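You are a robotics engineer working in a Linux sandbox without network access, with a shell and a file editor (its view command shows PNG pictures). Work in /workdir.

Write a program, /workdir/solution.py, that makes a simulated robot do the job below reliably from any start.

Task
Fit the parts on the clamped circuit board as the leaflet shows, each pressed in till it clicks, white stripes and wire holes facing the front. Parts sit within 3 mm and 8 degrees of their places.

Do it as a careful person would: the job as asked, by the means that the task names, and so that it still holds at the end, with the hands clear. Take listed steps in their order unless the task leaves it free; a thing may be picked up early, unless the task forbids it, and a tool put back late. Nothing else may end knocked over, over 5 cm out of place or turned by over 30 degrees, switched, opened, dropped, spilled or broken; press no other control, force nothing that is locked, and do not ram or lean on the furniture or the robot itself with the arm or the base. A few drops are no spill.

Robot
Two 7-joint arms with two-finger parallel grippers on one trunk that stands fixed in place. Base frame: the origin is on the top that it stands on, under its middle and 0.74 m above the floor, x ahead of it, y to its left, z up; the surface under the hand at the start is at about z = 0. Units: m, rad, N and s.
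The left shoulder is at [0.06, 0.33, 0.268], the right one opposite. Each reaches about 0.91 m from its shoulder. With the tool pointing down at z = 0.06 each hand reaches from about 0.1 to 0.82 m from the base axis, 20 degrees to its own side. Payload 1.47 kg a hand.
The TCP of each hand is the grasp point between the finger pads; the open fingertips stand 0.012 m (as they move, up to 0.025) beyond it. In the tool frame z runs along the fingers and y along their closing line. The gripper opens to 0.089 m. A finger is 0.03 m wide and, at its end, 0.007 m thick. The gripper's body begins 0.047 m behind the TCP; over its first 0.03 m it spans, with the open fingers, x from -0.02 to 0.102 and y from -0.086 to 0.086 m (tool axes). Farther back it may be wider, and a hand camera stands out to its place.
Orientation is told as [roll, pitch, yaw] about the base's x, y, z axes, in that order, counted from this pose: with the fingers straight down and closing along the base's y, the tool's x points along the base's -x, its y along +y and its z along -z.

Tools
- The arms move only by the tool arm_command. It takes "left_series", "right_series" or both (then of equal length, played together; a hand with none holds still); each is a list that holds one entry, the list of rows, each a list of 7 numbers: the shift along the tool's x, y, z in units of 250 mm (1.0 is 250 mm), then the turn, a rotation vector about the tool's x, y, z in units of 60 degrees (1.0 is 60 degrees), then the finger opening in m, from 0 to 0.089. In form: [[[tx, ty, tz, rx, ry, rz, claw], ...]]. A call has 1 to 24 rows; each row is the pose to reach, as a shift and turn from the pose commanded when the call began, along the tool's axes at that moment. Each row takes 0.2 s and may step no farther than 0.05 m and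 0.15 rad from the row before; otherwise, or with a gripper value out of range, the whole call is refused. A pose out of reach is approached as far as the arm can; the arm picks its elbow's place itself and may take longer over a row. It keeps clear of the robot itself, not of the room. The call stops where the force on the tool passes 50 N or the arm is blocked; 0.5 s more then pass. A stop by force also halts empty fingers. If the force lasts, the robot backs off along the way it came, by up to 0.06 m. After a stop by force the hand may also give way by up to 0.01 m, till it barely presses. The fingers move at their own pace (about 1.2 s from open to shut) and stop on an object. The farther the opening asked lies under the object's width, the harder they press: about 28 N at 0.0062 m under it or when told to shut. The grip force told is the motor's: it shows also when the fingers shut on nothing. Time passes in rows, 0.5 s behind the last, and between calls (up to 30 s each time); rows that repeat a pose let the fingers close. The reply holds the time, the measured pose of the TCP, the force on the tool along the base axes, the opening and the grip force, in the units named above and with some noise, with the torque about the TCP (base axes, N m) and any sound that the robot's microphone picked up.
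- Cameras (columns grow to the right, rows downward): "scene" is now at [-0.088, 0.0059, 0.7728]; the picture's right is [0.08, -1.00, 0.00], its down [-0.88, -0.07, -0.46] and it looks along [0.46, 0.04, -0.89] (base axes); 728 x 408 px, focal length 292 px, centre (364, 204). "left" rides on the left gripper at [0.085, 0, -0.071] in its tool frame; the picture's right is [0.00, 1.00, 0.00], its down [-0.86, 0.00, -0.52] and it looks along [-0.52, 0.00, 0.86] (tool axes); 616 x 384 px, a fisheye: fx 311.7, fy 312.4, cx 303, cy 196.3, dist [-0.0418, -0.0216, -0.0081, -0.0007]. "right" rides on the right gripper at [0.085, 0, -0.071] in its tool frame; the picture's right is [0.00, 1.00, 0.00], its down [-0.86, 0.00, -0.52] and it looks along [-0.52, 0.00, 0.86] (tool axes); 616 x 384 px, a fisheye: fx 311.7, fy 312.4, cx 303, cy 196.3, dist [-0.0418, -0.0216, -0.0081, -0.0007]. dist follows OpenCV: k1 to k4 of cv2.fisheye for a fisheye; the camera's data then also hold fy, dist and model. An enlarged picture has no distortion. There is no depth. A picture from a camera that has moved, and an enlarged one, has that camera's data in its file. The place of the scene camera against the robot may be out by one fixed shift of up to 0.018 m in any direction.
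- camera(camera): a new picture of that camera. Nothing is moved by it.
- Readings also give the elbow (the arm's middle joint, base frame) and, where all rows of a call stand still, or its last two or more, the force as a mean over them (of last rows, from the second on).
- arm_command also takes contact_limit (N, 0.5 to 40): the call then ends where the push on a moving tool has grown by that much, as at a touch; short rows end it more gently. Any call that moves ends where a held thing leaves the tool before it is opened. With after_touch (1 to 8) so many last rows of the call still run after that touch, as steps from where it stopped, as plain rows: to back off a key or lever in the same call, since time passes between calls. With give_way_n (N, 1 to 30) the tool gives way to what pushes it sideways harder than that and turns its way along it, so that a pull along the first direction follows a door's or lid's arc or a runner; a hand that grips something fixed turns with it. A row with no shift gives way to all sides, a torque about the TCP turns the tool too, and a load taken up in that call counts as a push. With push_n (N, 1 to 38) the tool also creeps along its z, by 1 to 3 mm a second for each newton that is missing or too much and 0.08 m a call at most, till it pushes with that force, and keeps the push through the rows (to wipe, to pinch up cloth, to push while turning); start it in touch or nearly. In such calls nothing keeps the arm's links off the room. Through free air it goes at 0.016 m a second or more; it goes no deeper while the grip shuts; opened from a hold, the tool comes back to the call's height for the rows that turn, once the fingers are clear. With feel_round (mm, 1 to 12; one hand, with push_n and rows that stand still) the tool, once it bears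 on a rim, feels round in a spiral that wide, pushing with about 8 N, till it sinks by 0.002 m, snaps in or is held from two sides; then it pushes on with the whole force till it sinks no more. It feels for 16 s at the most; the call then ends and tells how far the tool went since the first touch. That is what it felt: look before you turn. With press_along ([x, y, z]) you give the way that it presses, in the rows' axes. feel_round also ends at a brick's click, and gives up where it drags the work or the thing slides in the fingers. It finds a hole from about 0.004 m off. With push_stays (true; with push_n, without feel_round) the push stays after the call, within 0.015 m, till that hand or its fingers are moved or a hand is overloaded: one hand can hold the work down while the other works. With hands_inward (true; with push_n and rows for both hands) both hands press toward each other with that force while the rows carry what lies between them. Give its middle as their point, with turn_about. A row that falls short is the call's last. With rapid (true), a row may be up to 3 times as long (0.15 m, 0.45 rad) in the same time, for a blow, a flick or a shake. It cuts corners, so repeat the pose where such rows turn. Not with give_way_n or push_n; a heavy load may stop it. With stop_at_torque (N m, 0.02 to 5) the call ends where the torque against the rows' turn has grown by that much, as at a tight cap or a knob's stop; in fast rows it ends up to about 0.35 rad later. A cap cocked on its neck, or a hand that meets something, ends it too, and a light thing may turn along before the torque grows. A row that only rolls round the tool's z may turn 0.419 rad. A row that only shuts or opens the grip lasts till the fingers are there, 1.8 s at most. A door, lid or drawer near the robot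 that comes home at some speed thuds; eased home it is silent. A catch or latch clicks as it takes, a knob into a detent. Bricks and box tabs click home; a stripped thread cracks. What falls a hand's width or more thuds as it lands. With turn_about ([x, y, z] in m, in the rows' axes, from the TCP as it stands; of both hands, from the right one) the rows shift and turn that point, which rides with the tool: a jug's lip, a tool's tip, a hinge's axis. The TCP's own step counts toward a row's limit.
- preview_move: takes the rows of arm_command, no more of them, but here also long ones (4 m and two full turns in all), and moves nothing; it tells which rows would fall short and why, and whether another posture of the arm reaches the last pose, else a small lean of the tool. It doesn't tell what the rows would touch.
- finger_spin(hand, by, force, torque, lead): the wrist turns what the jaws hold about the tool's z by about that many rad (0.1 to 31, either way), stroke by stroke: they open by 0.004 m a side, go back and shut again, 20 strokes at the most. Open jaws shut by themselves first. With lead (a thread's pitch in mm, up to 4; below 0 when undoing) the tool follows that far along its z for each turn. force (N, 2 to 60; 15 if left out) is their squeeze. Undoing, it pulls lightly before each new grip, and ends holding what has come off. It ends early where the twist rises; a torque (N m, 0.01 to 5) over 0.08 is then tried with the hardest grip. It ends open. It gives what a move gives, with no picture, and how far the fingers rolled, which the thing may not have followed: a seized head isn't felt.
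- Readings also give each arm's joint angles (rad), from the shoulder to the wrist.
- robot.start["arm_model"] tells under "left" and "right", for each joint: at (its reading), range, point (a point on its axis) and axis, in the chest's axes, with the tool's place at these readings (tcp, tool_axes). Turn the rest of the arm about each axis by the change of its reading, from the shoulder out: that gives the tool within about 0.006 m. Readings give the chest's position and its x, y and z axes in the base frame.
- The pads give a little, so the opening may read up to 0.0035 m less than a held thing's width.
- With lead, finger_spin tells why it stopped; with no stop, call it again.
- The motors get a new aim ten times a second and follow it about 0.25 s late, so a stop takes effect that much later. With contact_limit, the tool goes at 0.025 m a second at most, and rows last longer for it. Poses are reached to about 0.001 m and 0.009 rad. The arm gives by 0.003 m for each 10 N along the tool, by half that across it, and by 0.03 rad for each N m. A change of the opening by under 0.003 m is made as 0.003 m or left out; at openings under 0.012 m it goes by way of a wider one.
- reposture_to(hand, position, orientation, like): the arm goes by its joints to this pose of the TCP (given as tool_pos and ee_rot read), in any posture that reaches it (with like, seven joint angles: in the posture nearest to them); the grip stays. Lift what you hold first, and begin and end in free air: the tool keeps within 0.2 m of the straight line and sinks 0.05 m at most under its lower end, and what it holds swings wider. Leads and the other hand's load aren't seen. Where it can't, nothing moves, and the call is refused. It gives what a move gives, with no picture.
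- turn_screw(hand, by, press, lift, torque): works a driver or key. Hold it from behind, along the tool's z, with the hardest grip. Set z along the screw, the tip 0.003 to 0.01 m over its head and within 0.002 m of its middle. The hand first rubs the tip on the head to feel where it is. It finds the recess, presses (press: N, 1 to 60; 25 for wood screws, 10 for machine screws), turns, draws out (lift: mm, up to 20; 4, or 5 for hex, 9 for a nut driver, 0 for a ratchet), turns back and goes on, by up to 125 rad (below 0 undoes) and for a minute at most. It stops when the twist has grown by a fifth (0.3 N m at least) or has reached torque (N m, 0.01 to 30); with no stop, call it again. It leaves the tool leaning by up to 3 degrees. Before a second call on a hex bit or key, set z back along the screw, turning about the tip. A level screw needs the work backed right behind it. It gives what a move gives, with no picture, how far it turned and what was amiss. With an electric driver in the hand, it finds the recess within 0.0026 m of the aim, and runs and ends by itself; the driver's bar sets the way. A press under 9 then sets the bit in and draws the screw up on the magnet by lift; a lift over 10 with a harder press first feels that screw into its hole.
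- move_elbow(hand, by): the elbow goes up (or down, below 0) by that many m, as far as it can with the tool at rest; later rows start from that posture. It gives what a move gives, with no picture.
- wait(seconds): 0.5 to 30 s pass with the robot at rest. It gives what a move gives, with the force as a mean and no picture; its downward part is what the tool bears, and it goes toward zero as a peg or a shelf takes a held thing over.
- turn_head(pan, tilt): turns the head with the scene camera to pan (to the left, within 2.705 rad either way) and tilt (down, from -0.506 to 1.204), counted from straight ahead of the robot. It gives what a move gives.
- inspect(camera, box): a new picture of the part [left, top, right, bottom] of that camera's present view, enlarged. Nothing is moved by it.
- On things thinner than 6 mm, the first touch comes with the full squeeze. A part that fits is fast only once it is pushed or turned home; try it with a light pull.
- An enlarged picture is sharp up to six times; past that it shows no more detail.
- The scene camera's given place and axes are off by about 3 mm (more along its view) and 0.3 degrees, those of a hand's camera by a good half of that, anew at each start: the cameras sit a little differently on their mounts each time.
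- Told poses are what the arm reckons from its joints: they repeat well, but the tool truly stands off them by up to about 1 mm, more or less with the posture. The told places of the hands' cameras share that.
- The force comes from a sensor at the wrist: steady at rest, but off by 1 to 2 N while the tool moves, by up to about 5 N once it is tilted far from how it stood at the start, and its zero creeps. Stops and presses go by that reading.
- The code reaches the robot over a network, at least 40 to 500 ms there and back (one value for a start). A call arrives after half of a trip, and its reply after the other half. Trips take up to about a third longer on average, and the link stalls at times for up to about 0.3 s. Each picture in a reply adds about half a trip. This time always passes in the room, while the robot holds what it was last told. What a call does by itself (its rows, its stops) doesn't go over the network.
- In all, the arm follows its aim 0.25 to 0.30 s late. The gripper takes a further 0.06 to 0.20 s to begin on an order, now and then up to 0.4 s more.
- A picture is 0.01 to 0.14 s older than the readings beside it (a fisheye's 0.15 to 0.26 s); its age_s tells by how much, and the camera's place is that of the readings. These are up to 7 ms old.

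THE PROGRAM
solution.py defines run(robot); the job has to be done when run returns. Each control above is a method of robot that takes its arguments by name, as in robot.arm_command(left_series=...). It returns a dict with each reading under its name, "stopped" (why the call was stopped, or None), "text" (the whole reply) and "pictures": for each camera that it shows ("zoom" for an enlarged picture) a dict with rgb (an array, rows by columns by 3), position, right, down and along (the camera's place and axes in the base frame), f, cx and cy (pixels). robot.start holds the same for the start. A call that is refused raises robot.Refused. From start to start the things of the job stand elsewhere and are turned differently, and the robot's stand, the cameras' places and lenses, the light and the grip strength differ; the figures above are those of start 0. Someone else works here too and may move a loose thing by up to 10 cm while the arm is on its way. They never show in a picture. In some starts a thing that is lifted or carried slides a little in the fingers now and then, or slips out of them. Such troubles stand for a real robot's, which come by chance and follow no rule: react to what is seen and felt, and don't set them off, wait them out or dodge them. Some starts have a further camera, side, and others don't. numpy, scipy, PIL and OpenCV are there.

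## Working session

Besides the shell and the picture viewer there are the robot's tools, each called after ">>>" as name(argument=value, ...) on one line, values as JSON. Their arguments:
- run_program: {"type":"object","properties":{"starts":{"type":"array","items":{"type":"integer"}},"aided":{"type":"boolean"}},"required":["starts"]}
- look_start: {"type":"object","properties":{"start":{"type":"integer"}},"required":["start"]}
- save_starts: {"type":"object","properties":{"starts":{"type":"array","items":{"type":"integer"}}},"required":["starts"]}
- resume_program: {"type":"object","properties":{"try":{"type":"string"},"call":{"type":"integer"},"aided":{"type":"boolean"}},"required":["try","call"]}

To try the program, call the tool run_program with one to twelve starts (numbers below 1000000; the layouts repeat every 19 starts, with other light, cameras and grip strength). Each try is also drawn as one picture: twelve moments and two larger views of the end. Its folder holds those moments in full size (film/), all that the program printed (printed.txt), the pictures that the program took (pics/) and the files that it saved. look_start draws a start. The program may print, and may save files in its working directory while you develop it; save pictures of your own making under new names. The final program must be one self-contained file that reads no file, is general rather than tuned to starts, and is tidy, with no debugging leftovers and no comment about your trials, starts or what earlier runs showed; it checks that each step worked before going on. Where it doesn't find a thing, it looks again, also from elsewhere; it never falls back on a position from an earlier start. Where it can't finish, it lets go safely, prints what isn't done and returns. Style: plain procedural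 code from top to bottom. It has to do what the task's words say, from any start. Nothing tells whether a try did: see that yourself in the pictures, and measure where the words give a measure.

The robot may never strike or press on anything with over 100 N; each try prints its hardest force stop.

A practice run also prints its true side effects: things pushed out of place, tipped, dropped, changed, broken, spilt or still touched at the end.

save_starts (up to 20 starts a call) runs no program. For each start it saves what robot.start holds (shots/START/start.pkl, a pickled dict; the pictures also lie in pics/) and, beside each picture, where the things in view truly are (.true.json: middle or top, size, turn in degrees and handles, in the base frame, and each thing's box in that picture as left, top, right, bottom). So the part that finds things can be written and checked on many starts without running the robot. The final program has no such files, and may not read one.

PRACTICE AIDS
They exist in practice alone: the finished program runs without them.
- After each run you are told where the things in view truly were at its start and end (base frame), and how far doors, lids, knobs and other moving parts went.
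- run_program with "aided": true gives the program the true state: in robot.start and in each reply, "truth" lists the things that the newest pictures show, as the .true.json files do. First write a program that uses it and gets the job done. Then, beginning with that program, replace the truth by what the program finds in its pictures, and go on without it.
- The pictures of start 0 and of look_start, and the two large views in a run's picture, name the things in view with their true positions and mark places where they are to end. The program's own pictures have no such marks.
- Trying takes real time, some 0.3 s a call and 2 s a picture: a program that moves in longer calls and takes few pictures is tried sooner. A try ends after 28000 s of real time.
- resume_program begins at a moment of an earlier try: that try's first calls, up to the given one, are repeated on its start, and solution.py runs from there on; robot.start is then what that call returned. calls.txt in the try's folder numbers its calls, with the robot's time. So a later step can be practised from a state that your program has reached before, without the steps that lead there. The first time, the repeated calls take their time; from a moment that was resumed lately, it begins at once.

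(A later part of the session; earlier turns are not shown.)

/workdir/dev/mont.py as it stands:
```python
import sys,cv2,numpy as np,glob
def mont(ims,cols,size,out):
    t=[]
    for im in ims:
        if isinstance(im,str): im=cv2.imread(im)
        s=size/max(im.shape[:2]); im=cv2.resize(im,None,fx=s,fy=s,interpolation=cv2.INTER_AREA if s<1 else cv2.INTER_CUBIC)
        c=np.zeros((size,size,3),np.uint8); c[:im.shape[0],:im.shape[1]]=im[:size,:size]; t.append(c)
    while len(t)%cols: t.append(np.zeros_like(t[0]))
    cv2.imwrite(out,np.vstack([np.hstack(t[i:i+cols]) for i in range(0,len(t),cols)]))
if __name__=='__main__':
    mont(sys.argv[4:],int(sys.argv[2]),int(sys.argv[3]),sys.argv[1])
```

>>> run_program(starts=[50,53,46,55], aided=true)

```text
start 50: the program ran to its end; ended at 1041 s after 655 calls; force stops 0; side effects: none; picture: runs/035_start50/film.png
truly, at the start (base frame, m): mains terminal middle [0.169, 0.231, 0.007], turned 119.0 degrees; film capacitor middle [0.279, 0.095, 0.006], turned -147.0 degrees; ring choke middle [0.191, 0.371, 0.009], turned -152.0 degrees; dimming module middle [0.331, 0.006, 0.016], turned -109.0 degrees; bulk capacitor middle [0.509, 0.157, 0.011], turned 48.0 degrees; bulk capacitor middle [0.516, 0.291, 0.011], turned 50.0 degrees; power transformer middle [0.457, -0.285, 0.017], turned -64.0 degrees; transistor cooler middle [0.218, 0.17, 0.008], turned 30.0 degrees; output capacitor middle [0.527, -0.083, 0.008], turned 43.0 degrees; output capacitor middle [0.486, -0.229, 0.008], turned 36.0 degrees; output terminal middle [0.192, 0.031, 0.007], turned -127.0 degrees; right kitting block middle [0.37, -0.13, 0.006], turned -90.0 degrees; leaflet middle [0.665, 0.154, 0.133], turned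 -89.0 degrees; left kitting block middle [0.37, 0.43, 0.006], turned -90.0 degrees
truly, at the end (base frame, m): mains terminal middle [0.169, 0.231, 0.007], turned 119.0 degrees; film capacitor middle [0.408, 0.242, 0.031], turned -90.0 degrees; ring choke middle [0.191, 0.371, 0.009], turned -152.0 degrees; dimming module middle [0.35, 0.196, 0.03], turned -90.0 degrees; bulk capacitor middle [0.41, 0.152, 0.039], turned -90.0 degrees; bulk capacitor middle [0.352, 0.152, 0.039], turned -90.0 degrees; power transformer middle [0.457, -0.285, 0.017], turned -64.0 degrees; transistor cooler middle [0.346, 0.103, 0.036], turned -89.0 degrees; output capacitor middle [0.42, 0.054, 0.034], turned -90.0 degrees; output capacitor middle [0.384, 0.054, 0.034], turned -90.0 degrees; output terminal middle [0.192, 0.031, 0.007], turned -127.0 degrees; left kitting block middle [0.37, 0.43, 0.006], turned -90.0 degrees

start 53: the program ran to its end; ended at 766 s after 454 calls; force stops 0; side effects: none; picture: runs/035_start53/film.png
truly, at the start (base frame, m): mains terminal middle [0.275, 0.149, 0.007], turned -38.0 degrees; film capacitor middle [0.499, 0.01, 0.006], turned -148.0 degrees; ring choke middle [0.488, 0.288, 0.009], turned -100.0 degrees; dimming module middle [0.209, 0.019, 0.008], turned -96.0 degrees; bulk capacitor middle [0.207, 0.101, 0.011], turned -23.0 degrees; bulk capacitor middle [0.187, 0.15, 0.011], turned 0.0 degrees; power transformer middle [0.497, -0.058, 0.017], turned -103.0 degrees; transistor cooler middle [0.424, 0.362, 0.011], turned 141.0 degrees; output capacitor middle [0.484, -0.174, 0.008], turned 91.0 degrees; output capacitor middle [0.343, -0.13, 0.008], turned 68.0 degrees; output terminal middle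 [0.545, -0.28, 0.007], turned -23.0 degrees; right kitting block middle [0.37, -0.23, 0.006], turned -90.0 degrees; leaflet middle [0.639, -0.014, 0.133], turned -89.0 degrees; left kitting block middle [0.309, 0.357, 0.006], turned -88.0 degrees; board carton middle [0.71, -0.45, 0.06], turned -86.0 degrees
truly, at the end (base frame, m): mains terminal middle [0.275, 0.149, 0.007], turned -38.0 degrees; film capacitor middle [0.408, 0.142, 0.031], turned -90.0 degrees; ring choke middle [0.488, 0.288, 0.009], turned -100.0 degrees; dimming module middle [0.35, 0.096, 0.03], turned -90.0 degrees; bulk capacitor middle [0.41, 0.052, 0.039], turned -90.0 degrees; bulk capacitor middle [0.352, 0.052, 0.039], turned -90.0 degrees; power transformer middle [0.497, -0.058, 0.017], turned -103.0 degrees; transistor cooler middle [0.346, 0.003, 0.036], turned -90.0 degrees; output capacitor middle [0.42, -0.046, 0.034], turned -90.0 degrees; output capacitor middle [0.384, -0.046, 0.034], turned -90.0 degrees; output terminal middle [0.545, -0.28, 0.007], turned -23.0 degrees; left kitting block middle [0.309, 0.357, 0.006], turned -88.0 degrees

start 46: the program ran to its end; ended at 1208 s after 905 calls; force stops 0; side effects: none; picture: runs/035_start46/film.png
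truly, at the start (base frame, m): mains terminal middle [0.461, -0.039, 0.009], turned -76.0 degrees; film capacitor middle [0.482, -0.21, 0.006], turned 62.0 degrees; ring choke middle [0.261, 0.077, 0.009], turned 45.0 degrees; dimming module middle [0.144, -0.215, 0.008], turned 111.0 degrees; bulk capacitor middle [0.471, 0.352, 0.011], turned 40.0 degrees; bulk capacitor middle [0.37, 0.326, 0.014], turned 59.0 degrees; power transformer middle [0.268, -0.206, 0.017], turned -180.0 degrees; transistor cooler middle [0.556, 0.187, 0.008], turned -25.0 degrees; output capacitor middle [0.218, -0.206, 0.008], turned -97.0 degrees; output capacitor middle [0.289, -0.055, 0.008], turned 158.0 degrees; output terminal middle [0.47, 0.007, 0.007], turned 100.0 degrees; right kitting block middle [0.37, -0.33, 0.006], turned -90.0 degrees; left kitting block middle [0.335, 0.236, 0.006], turned -97.0 degrees; leaflet middle [0.62, -0.074, 0.133], turned -89.0 degrees
truly, at the end (base frame, m): mains terminal middle [0.461, -0.039, 0.009], turned -76.0 degrees; film capacitor middle [0.408, 0.042, 0.031], turned -90.0 degrees; ring choke middle [0.261, 0.077, 0.009], turned 45.0 degrees; dimming module middle [0.35, -0.004, 0.03], turned -90.0 degrees; bulk capacitor middle [0.352, -0.048, 0.039], turned -90.0 degrees; bulk capacitor middle [0.41, -0.048, 0.039], turned -90.0 degrees; power transformer middle [0.268, -0.206, 0.017], turned -180.0 degrees; transistor cooler middle [0.346, -0.097, 0.036], turned -91.0 degrees; output capacitor middle [0.42, -0.145, 0.034], turned -90.0 degrees; output capacitor middle [0.384, -0.146, 0.034], turned -90.0 degrees; output terminal middle [0.47, 0.007, 0.007], turned 100.0 degrees

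start 55: the program ran to its end; ended at 866 s after 490 calls; force stops 0; side effects: none; picture: runs/035_start55/film.png
truly, at the start (base frame, m): mains terminal middle [0.56, 0.398, 0.007], turned -86.0 degrees; film capacitor middle [0.38, -0.3, 0.006], turned -32.0 degrees; ring choke middle [0.191, 0.453, 0.009], turned -129.0 degrees; dimming module middle [0.259, 0.065, 0.008], turned 82.0 degrees; bulk capacitor middle [0.261, 0.131, 0.011], turned -173.0 degrees; bulk capacitor middle [0.49, 0.381, 0.014], turned 1.0 degrees; power transformer middle [0.254, -0.328, 0.017], turned -114.0 degrees; transistor cooler middle [0.449, 0.265, 0.01], turned 162.0 degrees; output capacitor middle [0.266, 0.025, 0.008], turned 31.0 degrees; output capacitor middle [0.485, -0.053, 0.008], turned 137.0 degrees; output terminal middle [0.233, -0.064, 0.007], turned -74.0 degrees; leaflet middle [0.628, 0.096, 0.133], turned -91.0 degrees; left kitting block middle [0.37, 0.38, 0.006], turned -90.0 degrees; right kitting block middle [0.37, -0.18, 0.006], turned -90.0 degrees
truly, at the end (base frame, m): mains terminal middle [0.56, 0.398, 0.007], turned -86.0 degrees; film capacitor middle [0.408, 0.192, 0.031], turned -90.0 degrees; ring choke middle [0.191, 0.453, 0.009], turned -129.0 degrees; dimming module middle [0.35, 0.146, 0.03], turned -90.0 degrees; bulk capacitor middle [0.352, 0.102, 0.039], turned -90.0 degrees; bulk capacitor middle [0.41, 0.102, 0.039], turned -90.0 degrees; power transformer middle [0.254, -0.328, 0.017], turned -114.0 degrees; transistor cooler middle [0.346, 0.053, 0.036], turned -90.0 degrees; output capacitor middle [0.384, 0.004, 0.034], turned -90.0 degrees; output capacitor middle [0.42, 0.004, 0.034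], turned -90.0 degrees; output terminal middle [0.233, -0.064, 0.007], turned -74.0 degrees; left kitting block middle [0.37, 0.38, 0.006], turned -90.0 degrees
```

```bash
cd /workdir; cat > dev/ins.py <<'E'
import re,glob,sys,numpy as np
def nums(l): return [np.array(v.split(),float) for v in re.findall(r'\[([^\]]*)\]',l)]
for f in sorted(glob.glob(f'/workdir/runs/{sys.argv[1]}/log.txt')):
    print(f.split('/')[3]); out=''; steps=[]
    def flush():
        global steps,out
        if steps:
            g,p,l=steps[-1]; 
            if len(sys.argv)>2: out+=' '+' '.join(f'{p[2]:.1f}@{l[2]:.0f}' for g,p,l in steps)
            else: out+=f' {p[2]:.1f}@{max(s[2][2] for s in steps):.0f}'
        steps=[]
    inhop=False
    for l in open(f):
        w=l.split()
        if len(w)<2: continue
        if w[1]=='=====': flush(); print(out) if out else 0; out=' '.join(w[3:5])[:12]+':'; inhop=False
        elif w[1]=='depth': steps=[]; out+=f' D{float(w[-1]):.1f}'
        elif w[1]=='aim': flush(); inhop=False
        elif w[1]=='hop': flush(); inhop=True; n=nums(l)[0]; out+=f' h{w[2]}({n[0]:.1f},{n[1]:.1f})' if w[2]=='0' or len(sys.argv)>2 else f' h{w[2]}'
        elif w[1]=='step' and inhop:
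            steps.append(nums(l))
            if w[-1]=='True': p=steps[-1][1]; flush(); out+=f' CLICK({p[0]:.1f},{p[1]:.1f})'; inhop=False
        elif w[1] in('LOST','put'): flush(); out+=' '+w[1]
    flush(); print(out)
E
python dev/ins.py '035*' | cut -c1-420
```

```text
035_start46
output capac: D-1.5 h0(-0.5,0.2) -2.2@15 CLICK(-0.8,1.4)
bulk capacit: D-1.3 h0(0.2,0.3) 0.2@12 CLICK(-0.5,0.0)
dimming modu: put D2.7 h0(-0.2,-0.6) 0.3@10 CLICK(-0.4,-0.7)
film capacit: LOST LOST put D-1.7 h0(-0.5,-1.0) -0.8@15 CLICK(-0.5,0.0)
output capac: D-1.7 h0(-0.5,-0.2) -0.1@12 CLICK(-0.8,0.2)
bulk capacit: D-1.7 h0(-0.2,-0.9) 0.1@17 D-2.6 h0(-0.7,-0.4) 2.4@17 D-2.0 h0(-0.5,-0.1) 3.3@19 put D-1.7 h0(-0.1,-0.2) 0.1@10 CLICK(-0.3,-0.1)
transistor c: D-1.4 h0(0.8,0.7) -15.4@22 D-20.5 D-20.1 put put D-0.7 h0(-0.1,-0.0) -0.1@14 CLICK(-0.3,0.1)
035_start50
output capac: D2.3 h0(-0.5,-0.7) -0.6@15 CLICK(0.2,-0.4)
bulk capacit: D-1.2 h0(-0.5,-0.3) 0.2@11 CLICK(-0.4,-0.4)
dimming modu: put D-0.7 h0(-0.6,0.8) 0.2@9 CLICK(-0.9,-0.4)
film capacit: put D-2.2 h0(-0.1,0.4) 0.3@12 CLICK(-0.4,-0.5)
output capac: D1.8 h0(0.9,-0.2) -0.4@15 CLICK(-0.3,-0.3)
bulk capacit: D-1.3 h0(0.2,0.4) 0.4@12 CLICK(0.0,-0.2)
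transistor c: D-2.0 h0(1.0,-1.0) -8.7@21 D-17.9 D-17.8 put D-0.4 h0(0.1,-0.1) -0.0@14 CLICK(0.1,0.5)
035_start53
output capac: put D-1.8 h0(-0.9,-0.3) -0.7@14 CLICK(-0.4,0.1)
bulk capacit: D-1.7 h0(-0.1,-0.9) -0.1@15 CLICK(-0.1,-0.0)
dimming modu: D1.5 h0(0.1,-0.9) 0.1@13 CLICK(0.3,-0.8)
film capacit: D-1.4 h0(-1.1,0.2) -0.3@15 CLICK(-0.2,0.1)
output capac: D-2.8 h0(-0.3,-0.5) -4.9@16 CLICK(-1.0,0.9)
bulk capacit: D-1.2 h0(-0.1,-0.6) 0.1@12 CLICK(-0.1,-0.7)
transistor c: D-1.7 h0(-0.1,0.4) -0.0@13 CLICK(-0.3,-0.1)
035_start55
output capac: D0.1 h0(-0.1,-0.7) -0.6@13 CLICK(-0.6,-0.1)
bulk capacit: D-0.9 h0(-0.1,-0.1) 0.2@10 CLICK(-0.2,-0.1)
dimming modu: put D0.9 h0(-0.0,-0.5) 0.3@11 CLICK(-0.4,0.5)
film capacit: D-1.9 h0(-0.4,-0.0) 0.3@10 CLICK(-0.9,-0.1)
output capac: D-2.3 h0(-0.3,-0.0) -0.1@13 CLICK(-0.3,-0.1)
bulk capacit: D-0.3 h0(0.1,0.3) -0.2@14 CLICK(-0.4,0.8)
transistor c: D-0.8 h0(-0.7,-0.1) -0.3@14 CLICK(-0.8,0.0)
```

```bash
cd /workdir; python dev/ins.py '035_start[45][06]' v | cut -c1-700; ./lg 035_start46 | awk '/===== 10/{p=1} /===== 7/{p=0} p' | sed -n '10,36p' | cut -c1-130;  ./lg 035_start50 | awk '/===== 7/{p=1} p' | sed -n '2,42p' | cut -c1-130
```

```text
035_start46
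output capac: D-1.5 h0(-0.5,0.2) 7.5@1 6.8@8 6.8@12 6.7@15 5.3@2 5.1@5 2.3@2 -2.2@-3 CLICK(-0.8,1.4)
bulk capacit: D-1.3 h0(0.2,0.3) 6.6@1 5.6@4 5.3@6 4.1@7 3.0@9 2.6@12 0.2@10 CLICK(-0.5,0.0)
dimming modu: put D2.7 h0(-0.2,-0.6) 6.5@2 5.3@4 5.0@7 4.3@9 3.1@10 0.3@8 CLICK(-0.4,-0.7)
film capacit: LOST LOST put D-1.7 h0(-0.5,-1.0) 6.5@3 5.9@4 5.8@7 5.8@10 5.7@15 5.6@4 5.4@7 5.2@9 5.0@12 -0.8@5 CLICK(-0.5,0.0)
output capac: D-1.7 h0(-0.5,-0.2) 7.4@2 6.7@4 6.0@5 5.5@8 5.5@10 5.5@12 5.5@3 4.5@5 2.4@4 -0.1@2 CLICK(-0.8,0.2)
bulk capacit: D-1.7 h0(-0.2,-0.9) 6.0@2 6.0@5 6.0@8 6.0@12 6.0@16 6.0@5 6.0@8 5.8@10 5.5@12 4.6@14 3.0@15 1.8@16 0.1@17 D-2.6 h0(-0.7,-0.4) 6.2@2 6.0@5 6.0@9 6.0@12 6.0@16 5.8@4 5.2@7 5.1@11 4.7@12 3.9@13 3.5@16 2.4@17 D-2.0 h0(-0.5,-0.1) 5.9@3 5.8@5 5.8@8 5.8@13 5.8@3 5.8@7 5.5@10 5.4@13 4.3@14 3.5@15 3.3@19 put D-1.7 h0(-0.1,-0.2) 6.2@3 5.1@4 4.8@8 4.7@9 3.1@10 0.1@8 CLICK(-0.3,-0.1)
transistor c: D-1.4 h0(0.8,0.7) 6.1@-0 5.8@4 5.8@9 5.8@12 5.8@16 5.5@3 5.0@4 4.5@9 4.1@12 3.4@12 0.2@11 -0.8@11 -3.2@10 -5.5@10 -7.1@10 -9.8@10 -11.0@10 -13.7@10 -15.2@13 -15.3@16 -15.4@22 D-20.5 D-20.1 put put D-0.7 h0(-0.1,-0.0) 5.5@0 4.2@1 4.1@5 4.1@7 4.0@11 3.9@14 -0.1@-4 CLICK(-0.3,0.1)
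035_start50
output capac: D2.3 h0(-0.5,-0.7) 7.4@3 7.4@5 6.2@7 5.4@9 5.4@15 5.4@1 4.9@5 1.5@-5 -0.6@1 CLICK(0.2,-0.4)
bulk capacit: D-1.2 h0(-0.5,-0.3) 6.4@2 5.1@5 4.8@6 4.7@7 3.6@9 2.8@11 0.2@9 CLICK(-0.4,-0.4)
dimming modu: put D-0.7 h0(-0.6,0.8) 6.1@2 5.5@4 5.2@5 4.5@8 3.8@8 3.3@9 0.2@8 CLICK(-0.9,-0.4)
film capacit: put D-2.2 h0(-0.1,0.4) 6.3@2 5.7@4 5.6@5 4.9@8 4.7@9 3.4@10 2.7@12 0.3@10 CLICK(-0.4,-0.5)
output capac: D1.8 h0(0.9,-0.2) 7.1@4 6.4@5 5.2@7 5.2@11 5.2@15 4.4@3 4.4@6 -0.4@-2 CLICK(-0.3,-0.3)
bulk capacit: D-1.3 h0(0.2,0.4) 6.2@2 5.7@3 5.2@6 4.5@8 3.3@9 2.7@12 0.4@9 CLICK(0.0,-0.2)
transistor c: D-2.0 h0(1.0,-1.0) 10.6@6 10.3@9 10.3@10 10.2@15 9.1@2 8.5@3 6.8@4 4.8@4 2.2@3 1.4@4 -0.7@3 -3.3@3 -5.9@1 -7.9@1 -8.6@7 -8.6@11 -8.7@16 -8.7@21 D-17.9 D-17.8 put D-0.4 h0(0.1,-0.1) 4.6@0 4.5@3 4.4@8 4.2@11 4.2@14 0.9@-5 0.9@1 -0.0@3 CLICK(0.1,0.5)
553 skewed 57 69
553 rolled 57 64
553 in hand d046 left 57.0 [-0.3 0.2 -0. ] [-3.3 0.4 0. ]
553 taking [-42.963 0. 15.986] 0.022 92.0
555 close in None [-0.3 -0.7 -0.2]
556 grip right bulk capacitor 0.022 0.021 27.6
565 slipped -8 69
565 skewed 69 83
565 rolled 69 87
565 in hand d047 right 87.0 [-1. -0.1 7.4] [ -0.6 2.1 -31. ]
565 aim 5 [ 0.114 -0.589 -0. ]
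570 slipped 80 80
570 skewed 80 79
570 rolled 80 81
570 in hand d048 right 80.0 [-0. -0. -0.] [-0. -0. 0.3]
570 aim 1 [-0.293 -0.514 0. ]
572 step [ 0. 0. -2.] [-0.1 0.2 8.5] [-0.2 -0.1 -0.1] False
573 step [-0. -0. -4.] [-0.3 0.1 5.8] [ 0.1 -0.1 0. ] False
574 step [-0. -0. -6.] [-0.2 0.3 4.3] [0.1 0. 1.4] False
575 step [ 0. -0. -8.] [-0.1 0.3 4.3] [-0.9 -1.2 5.2] False
575 depth bulk capacitor -1.680
578 hop 0 [-0.2 -0.9 7.5]
579 step [ 0. 0. -2.] [ 0.1 -0.2 6. ] [-0.3 -0.3 1.5] False
580 step [-0.1 -0.1 -4. ] [ 0.2 -0.1 6. ] [-1.2 -1.3 5. ] False
581 step [-0.7 -0.7 -6. ] [ 0.2 -0.1 6. ] [-1.2 -1.3 8.4] False
582 step [-1.4 -1.4 -8. ] [ 0.1 -0.3 6. ] [-1.1 -1.4 11.6] False
583 step [ -2.1 -2.1 -10. ] [ 0.1 -0.3 6. ] [-2.5 -2.7 16.1] False
490 examine d042 transistor cooler [0.219 0.17 0.007] -> transistor cooler 107 [0.217 0.17 0.006] tilt 91
490 plan transistor cooler {'merit': (2.985), 'tips': ([0.208, 0.184, 0.002]), 'width': (0.034), 'opening': (0.048), 'role': 'foot
494 last look d043 right 94.0 [ 0.9 -1. -0. ] [ 0. -0. -0.2]
496 close in None [0.2 0. 0.4]
497 grip right transistor cooler 0.034 0.034 27.7
498 load [[-0.2 0.1 -0.3 ]
 [-0.03 -0.01 -0.01]]
505 slipped 55 54
505 skewed 55 54
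505 in hand d044 right 55.0 [0.1 0.3 0.1] [-0. -1.3 0.1]
505 taking [-42.397 0. 19.404] 0.034 188.0
507 close in None [-0. -0.2 -0.1]
508 grip left transistor cooler 0.034 0.034 26.3
517 slipped 17 25
517 skewed 17 22
517 rolled 17 -48
517 in hand d045 left 17.0 [-0.7 0.1 -0.3] [ 0.1 1.6 -0. ]
517 aim 3 [ 2.477 -0.015 0.003]
519 step [ 0. 0. -2.] [0.2 0.3 7.6] [-0.1 0.5 -0.1] False
520 step [-0. 0.1 -4. ] [0.5 0.1 5.7] [ 0.3 -0.1 -0.1] False
521 step [ 0. 0.1 -6. ] [ 0.6 -0. 4.2] [-0.1 0. 1.5] False
522 step [ 0. 0.1 -8. ] [ 0.7 -0.1 4. ] [-1.1 0.7 5.2] False
522 depth transistor cooler -1.965
525 hop 0 [ 1. -1. 10.6]
526 step [ 0. 0. -2.] [ 1.1 -1.2 10.6] [-0.6 2.2 5.8] False
527 step [-0.6 0.8 -4. ] [ 1.5 -1.1 10.3] [-2.2 1.9 9.4] False
528 step [-1.5 1.6 -6. ] [ 1.4 -1.1 10.3] [-0.1 0.5 10.2] False
529 step [-2. 2. -8.] [ 1.5 -1.1 10.2] [-1.9 2.1 14.7] False
530 step [ 0. 0. -2.] [ 3. -0.9 9.1] [ 1.1 -0.8 1.9] False
531 step [-0.3 0.2 -4. ] [ 3.3 -1.2 8.5] [ 2.5 -0.3 3. ] False
532 step [-0.2 0.5 -6. ] [ 4.2 -1.2 6.8] [4.1 0.2 3.6] False
533 step [ 0.1 0.9 -8. ] [ 4.8 -1.5 4.8] [4.3 0.4 3.7] False
534 step [ 0.5 1.4 -10. ] [ 5.4 -1. 2.2] [ 4.2 -1.7 2.9] False
535 step [ 0.9 1.4 -12. ] [ 5.7 -1.1 1.4] [ 5. -1.7 3.9] False
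536 step [ 1.4 1.4 -14. ] [ 6.2 -1. -0.7] [ 4.9 -1.8 3.3] False
537 step [ 1.9 1.5 -16. ] [ 6.6 -1.1 -3.3] [ 5.1 -1.8 3. ] False
538 step [ 2.4 1.5 -18. ] [ 7.1 -1. -5.9] [ 5.1 -2.4 1.4] False
539 step [ 3.4 1. -20. ] [ 7.8 -1.1 -7.9] [ 5.2 -2.4 0.7] False
540 step [ 4.4 0.5 -22. ] [ 8.2 -1.1 -8.6] [2.7 0.7 7.1] False
541 step [ 4.5 1. -24. ] [ 8.2 -1.1 -8.6] [ 1.3 -0.3 11.4] False
542 step [ 4.3 1.3 -26. ] [ 8.3 -1.1 -8.7] [-0.2 1.5 16.5] False
```

```bash
cd /workdir; ./lg 035_start46 | awk '/===== 7/{p=1} p' | grep -v "step\|slipped\|skewed\|rolled" | head -24 | cut -c1-130; for r in 035_start46 035_start50 035_start53 035_start55; do ./lg $r | awk '/===== 7/{p=1} p' | grep "in hand"; done
```

```text
711 ===== 7 transistor cooler t 962.1 wall 800
720 examine d058 transistor cooler [0.554 0.186 0.012] -> transistor cooler 110 [0.556 0.187 0.007] tilt 92
720 plan transistor cooler {'merit': (3.094), 'tips': ([0.563, 0.202, 0.002]), 'width': (0.034), 'opening': (0.048), 'role': 'foot
725 last look d059 left 113.0 [-0.2 -1.1 -0. ] [ 0. -0. -0.1]
727 close in None [-0. -0.1 0.9]
728 grip left transistor cooler 0.034 0.034 27.5
729 load [[-0.1 -0.1 -0.3 ]
 [ 0. 0.01 -0.01]]
736 in hand d060 left 53.0 [0.3 0.1 3.6] [-0. 1.1 -0. ]
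736 taking [-42.4 0. 21.882] 0.034 184.0
738 close in None [-0.1 -0.1 -0.1]
739 grip right transistor cooler 0.034 0.034 27.3
748 in hand d061 right 20.0 [-2.2 0.1 3.7] [ 0. 1.4 -0. ]
748 aim 6 [ 0.392 -0.094 0. ]
751 in hand d062 right 21.0 [-0.1 0. 0.1] [-0. -0. 0.]
751 aim 6 [ 0.481 -0.096 0.001]
756 depth transistor cooler -1.441
759 hop 0 [0.8 0.7 7.9]
785 in hand d063 right -31.0 [-0.3 0. -0.2] [ 0. 3.5 -0. ]
785 aim 4 [ 0.285 0.149 -0. ]
799 depth transistor cooler -20.483
804 in hand d064 right -32.0 [0.2 0. 0.2] [ 0. 2.5 -0. ]
804 aim 4 [ 0.54 -0.093 0. ]
818 depth transistor cooler -20.140
736 in hand d060 left 53.0 [0.3 0.1 3.6] [-0. 1.1 -0. ]
748 in hand d061 right 20.0 [-2.2 0.1 3.7] [ 0. 1.4 -0. ]
751 in hand d062 right 21.0 [-0.1 0. 0.1] [-0. -0. 0.]
785 in hand d063 right -31.0 [-0.3 0. -0.2] [ 0. 3.5 -0. ]
804 in hand d064 right -32.0 [0.2 0. 0.2] [ 0. 2.5 -0. ]
869 in hand d069 right 47.0 [0.1 0. 0.1] [ 0. -0.6 -0. ]
881 in hand d070 left 31.0 [-3.8 0. 2.6] [-0. 0.6 0.1]
884 in hand d071 left 35.0 [-0.2 0.2 0.1] [-0.1 -0.1 0.1]
505 in hand d044 right 55.0 [0.1 0.3 0.1] [-0. -1.3 0.1]
517 in hand d045 left 17.0 [-0.7 0.1 -0.3] [ 0.1 1.6 -0. ]
548 in hand d046 left -23.0 [-2.9 0.1 3.2] [ 0. 11.7 0. ]
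551 in hand d047 left -33.0 [-2.9 0. 0. ] [ 0. -14.7 0. ]
556 in hand d048 left -14.0 [0.5 0.1 0.3] [0. 2.4 0. ]
574 in hand d049 left -11.0 [-0.6 -0. -0.5] [-0. -0.8 0. ]
620 in hand d052 right 33.0 [0.2 0.3 0.4] [-0. 0.1 0.1]
632 in hand d053 left 34.0 [-3.5 -0. 2.4] [ 0. 0.8 -0. ]
635 in hand d054 left 41.0 [-0.1 0. -0.1] [ 0. -0.1 -0.1]
420 in hand d035 left 42.0 [-0.3 -0.1 0.2] [-0. 0.6 -0. ]
431 in hand d036 right 15.0 [-2.3 -0. 6.9] [-0. 1.3 0. ]
434 in hand d037 right 15.0 [0.4 0.1 0.3] [ 0. 0.7 -0. ]
454 in hand d037 left 66.0 [ 0.2 -0.2 0.5] [-0. -0.8 -0.1]
466 in hand d038 right 23.0 [ 0.4 -0.1 3.5] [-0. 3. 0.]
469 in hand d039 right 22.0 [-0.1 0.1 0.2] [0. 0.8 0. ]
```

```bash
cd /workdir; python dev/mont.py pics/m.png 4 400 runs/035_start46/d06[0123]_*.jpg runs/035_start50/d04[456]_*.jpg runs/035_start50/d054_*.jpg runs/035_start53/d03[57]_*.jpg runs/035_start55/d039_*.jpg runs/035_start46/d04[89]_*.jpg runs/035_start46/d05[01]_*.jpg
```

```text
(no output)
```

View /workdir/pics/m.png

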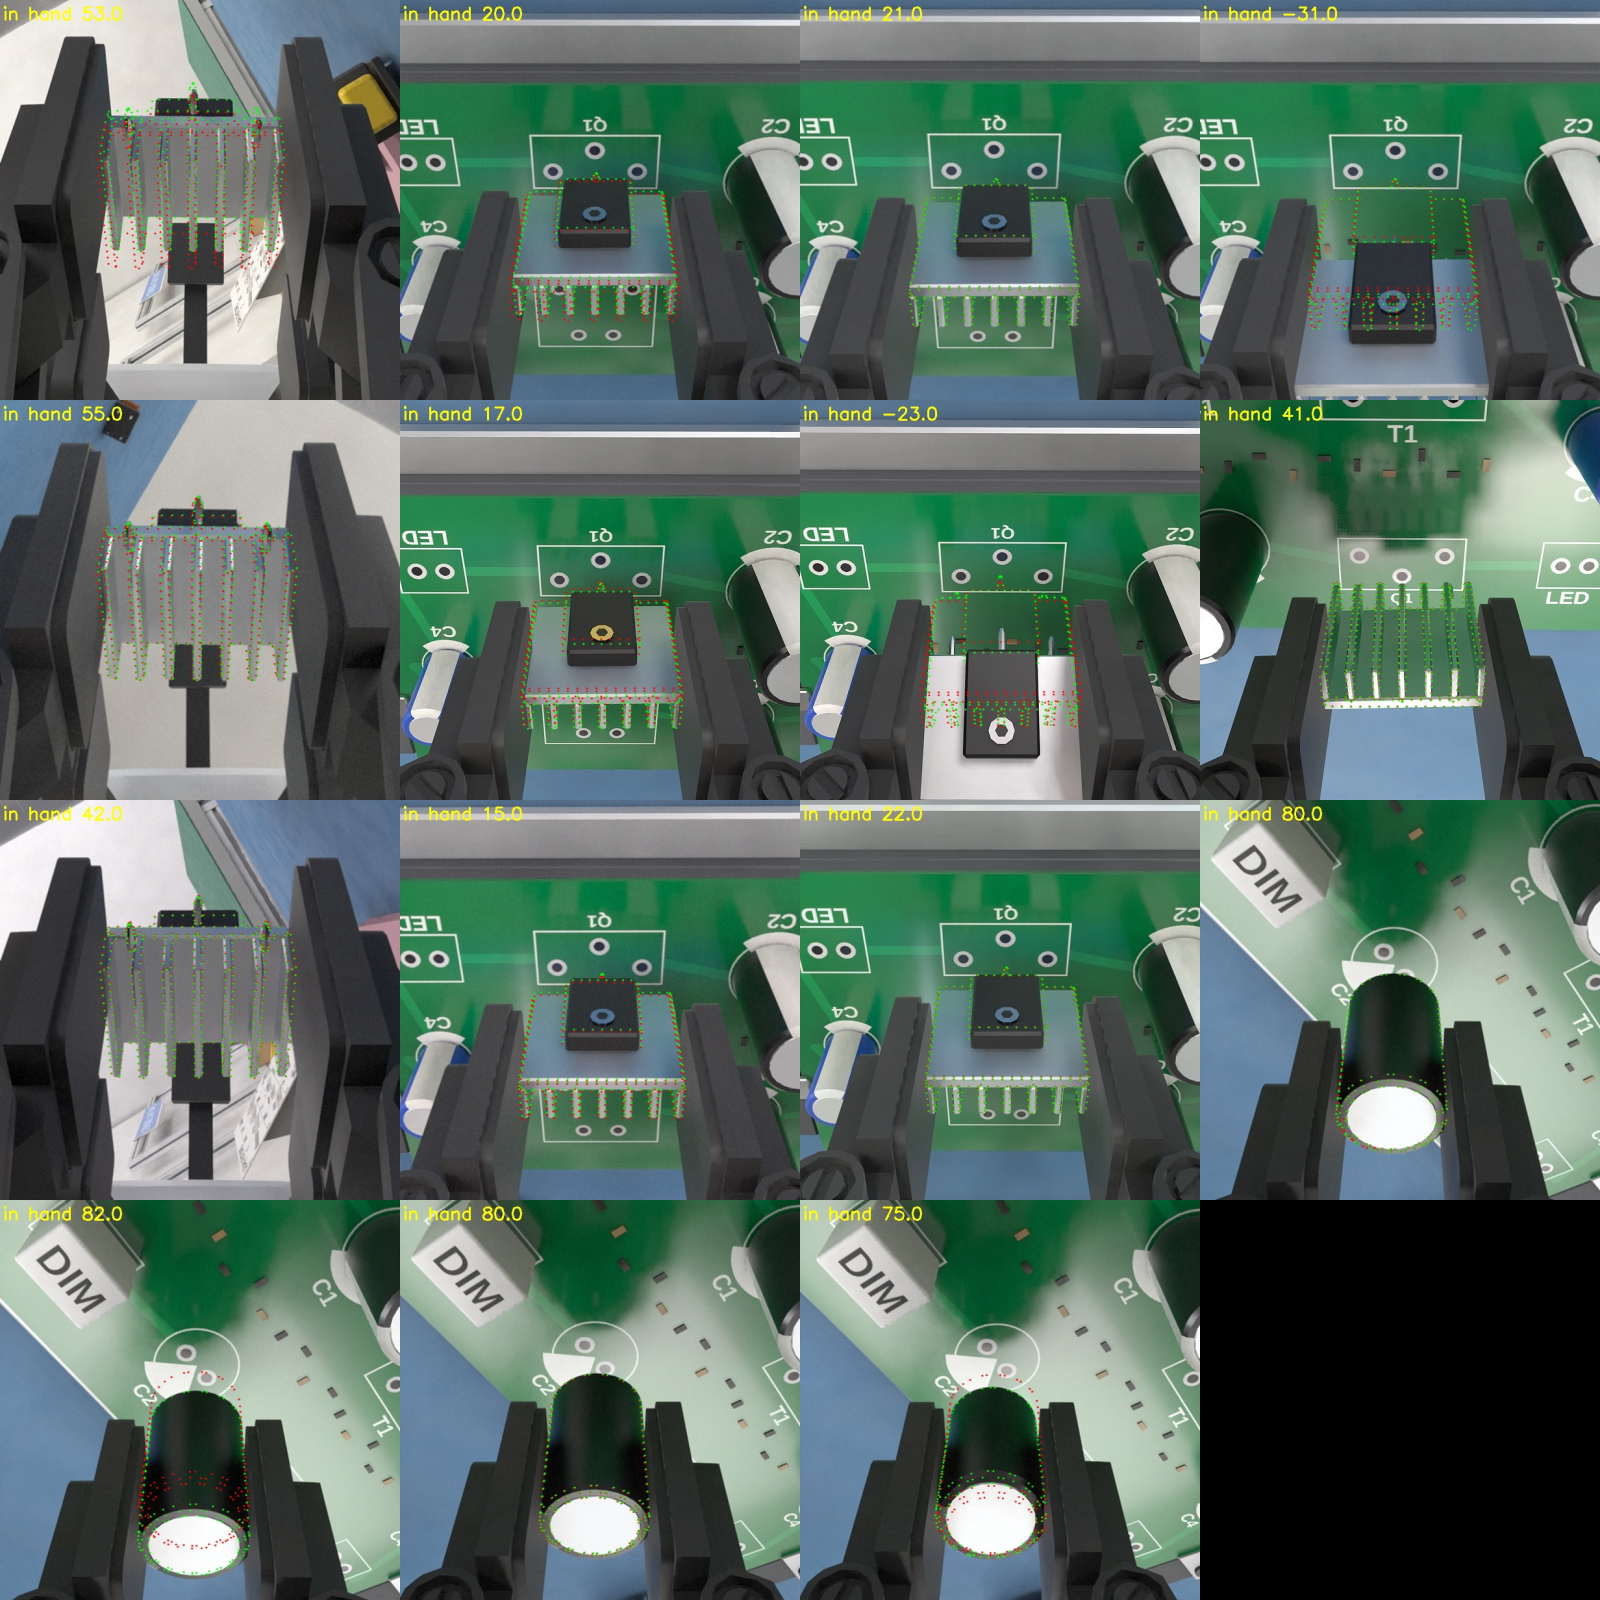

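```bash
cd /workdir; for r in 035_start50 035_start46; do ./lg $r | grep "aim\|in hand\|=====" | awk '/=====/{printf "\n%s:", $4} /in hand/{h=$5} /aim/{$1="";$2="";printf " %s%s", substr(h,1,1), $0}'; done; echo; python - <<'E'
import glob,re
for f in sorted(glob.glob('/workdir/runs/03[135]*/log.txt')):
    L=open(f).read().split('\n'); o=''
    for i,l in enumerate(L):
        if '=====' in l: kind=l.split()[3]+l.split()[4][:3]
        if ' in hand ' in l and kind in('bulkcap','outputcap') and ' aim ' in L[i+1]:
            v=re.findall(r'\[([^\]]*)\]',l)[1].split(); o+=f' {kind[0]}{float(v[2]):.0f}'
    print(f.split('/')[3][-2:],o,end=' | ')
E
```

```text
output: l  4 [ 0.319 -1.834 0.001]
bulk: r  3 [-0.46 -0.501 -0. ] r  3 [-0.649 -0.466 -0. ]
dimming: r  10 [0.036 0.012 0. ] r  11 [ 0.161 -0.043 -0.001]
film: r  6 [-0.509 -0.195 -0.001] r  4 [ 0.261 -0.147 -0. ]
output: l  3 [ 0.457 -1.072 0.002]
bulk: r  4 [-0.701 -0.447 0. ] r  4 [-0.717 -0.281 -0.001]
transistor: l  3 [ 2.477 -0.015 0.003] l  4 [ 2.205 -0.074 0.001] l  3 [ 2.959 -0.043 0.002] l  5 [2.021 0.295 0.001] l  5 [1.969 0.045 0.001] l  3 [-1.349 -0.497 0.001] l  3 [-1.147 -0.425 0.001]
output: r  4 [-0.155 -0.639 -0. ] r  4 [ 0.205 -0.661 -0. ]
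bulk: r  6 [ 0.218 -0.684 -0.002] r  6 [ 0.019 -0.723 -0.001]
dimming: r  10 [0.407 0.019 0.001]
film: l  6 [-0.541 -0.748 0.001] l  4 [ 1.536 -0.438 0. ] l  4 [ 1.474 -0.691 0. ] l  4 [ 1.344 -0.266 0. ]
output: l  6 [0.811 0.203 0.001] l  6 [0.938 0.224 0.001]
bulk: r  5 [ 0.114 -0.589 -0. ] r  1 [-0.293 -0.514 0. ] r  2 [-0.364 -1.078 0. ] r  1 [-0.16 -0.778 0. ] r  1 [-0.098 -0.75 0. ] r  1 [-0.3 -0.575 0. ] r  5 [ 0.368 -0.748 0.001] r  5 [ 0.188 -0.55 0. ]
transistor: r  6 [ 0.392 -0.094 0. ] r  6 [ 0.481 -0.096 0.001] r  4 [ 0.285 0.149 -0. ] r  4 [ 0.54 -0.093 0. ] l  4 [-0.613 -0.708 -0. ] l  5 [-0.285 -0.917 0. ]
38  o-0 o-0 o0 o-1 o-1 o-0 o-0 o-0 b-2 b-1 b175 b-0 b-0 b0 b-0 | 39  o4 o2 o-0 b3 b2 b-1 b-1 | 40  o2 o1 b-1 b-0 b-1 b-0 | 41  | 42  o-0 o-0 o-1 b-0 b-0 b-0 | 43  o0 o-1 b-1 b-0 b-3 b-2 | 47  o1 o0 o-1 o-1 | 49  | 44  o-0 o-1 o-1 o1 o0 b-0 b-2 | 45  | 46  o-0 o-1 o-1 o-1 o-1 b-1 b-0 b-0 b-0 | 48  o-0 o-0 o-0 o2 o0 b0 b0 b-1 b-1 | 50  o2 o0 o0 o-1 o-0 o-0 o-0 o1 o0 b1 b-0 b-0 | 51  o1 o1 o-0 o-0 | 52  o0 o-1 o-0 b-1 b-1 b-1 | 53  o1 o0 o0 o0 o0 b-0 b0 b-1 b-0 | 54  | 55  o2 o0 o0 b-1 b3 | 56  o-1 o-0 o0 o-0 o-0 o149 o-0 o0 o-0 | 68  | 46  o-0 o-1 b-0 b-0 o-3 o-3 b-31 b0 b0 b0 b0 b0 b-0 b-0 | 50  o2 b0 b0 o-0 b-1 b-1 | 53  o1 o0 b-1 b-0 o-0 o-0 b-0 b-0 | 55  o0 b-0 o0 o-0 b-1 | 
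```

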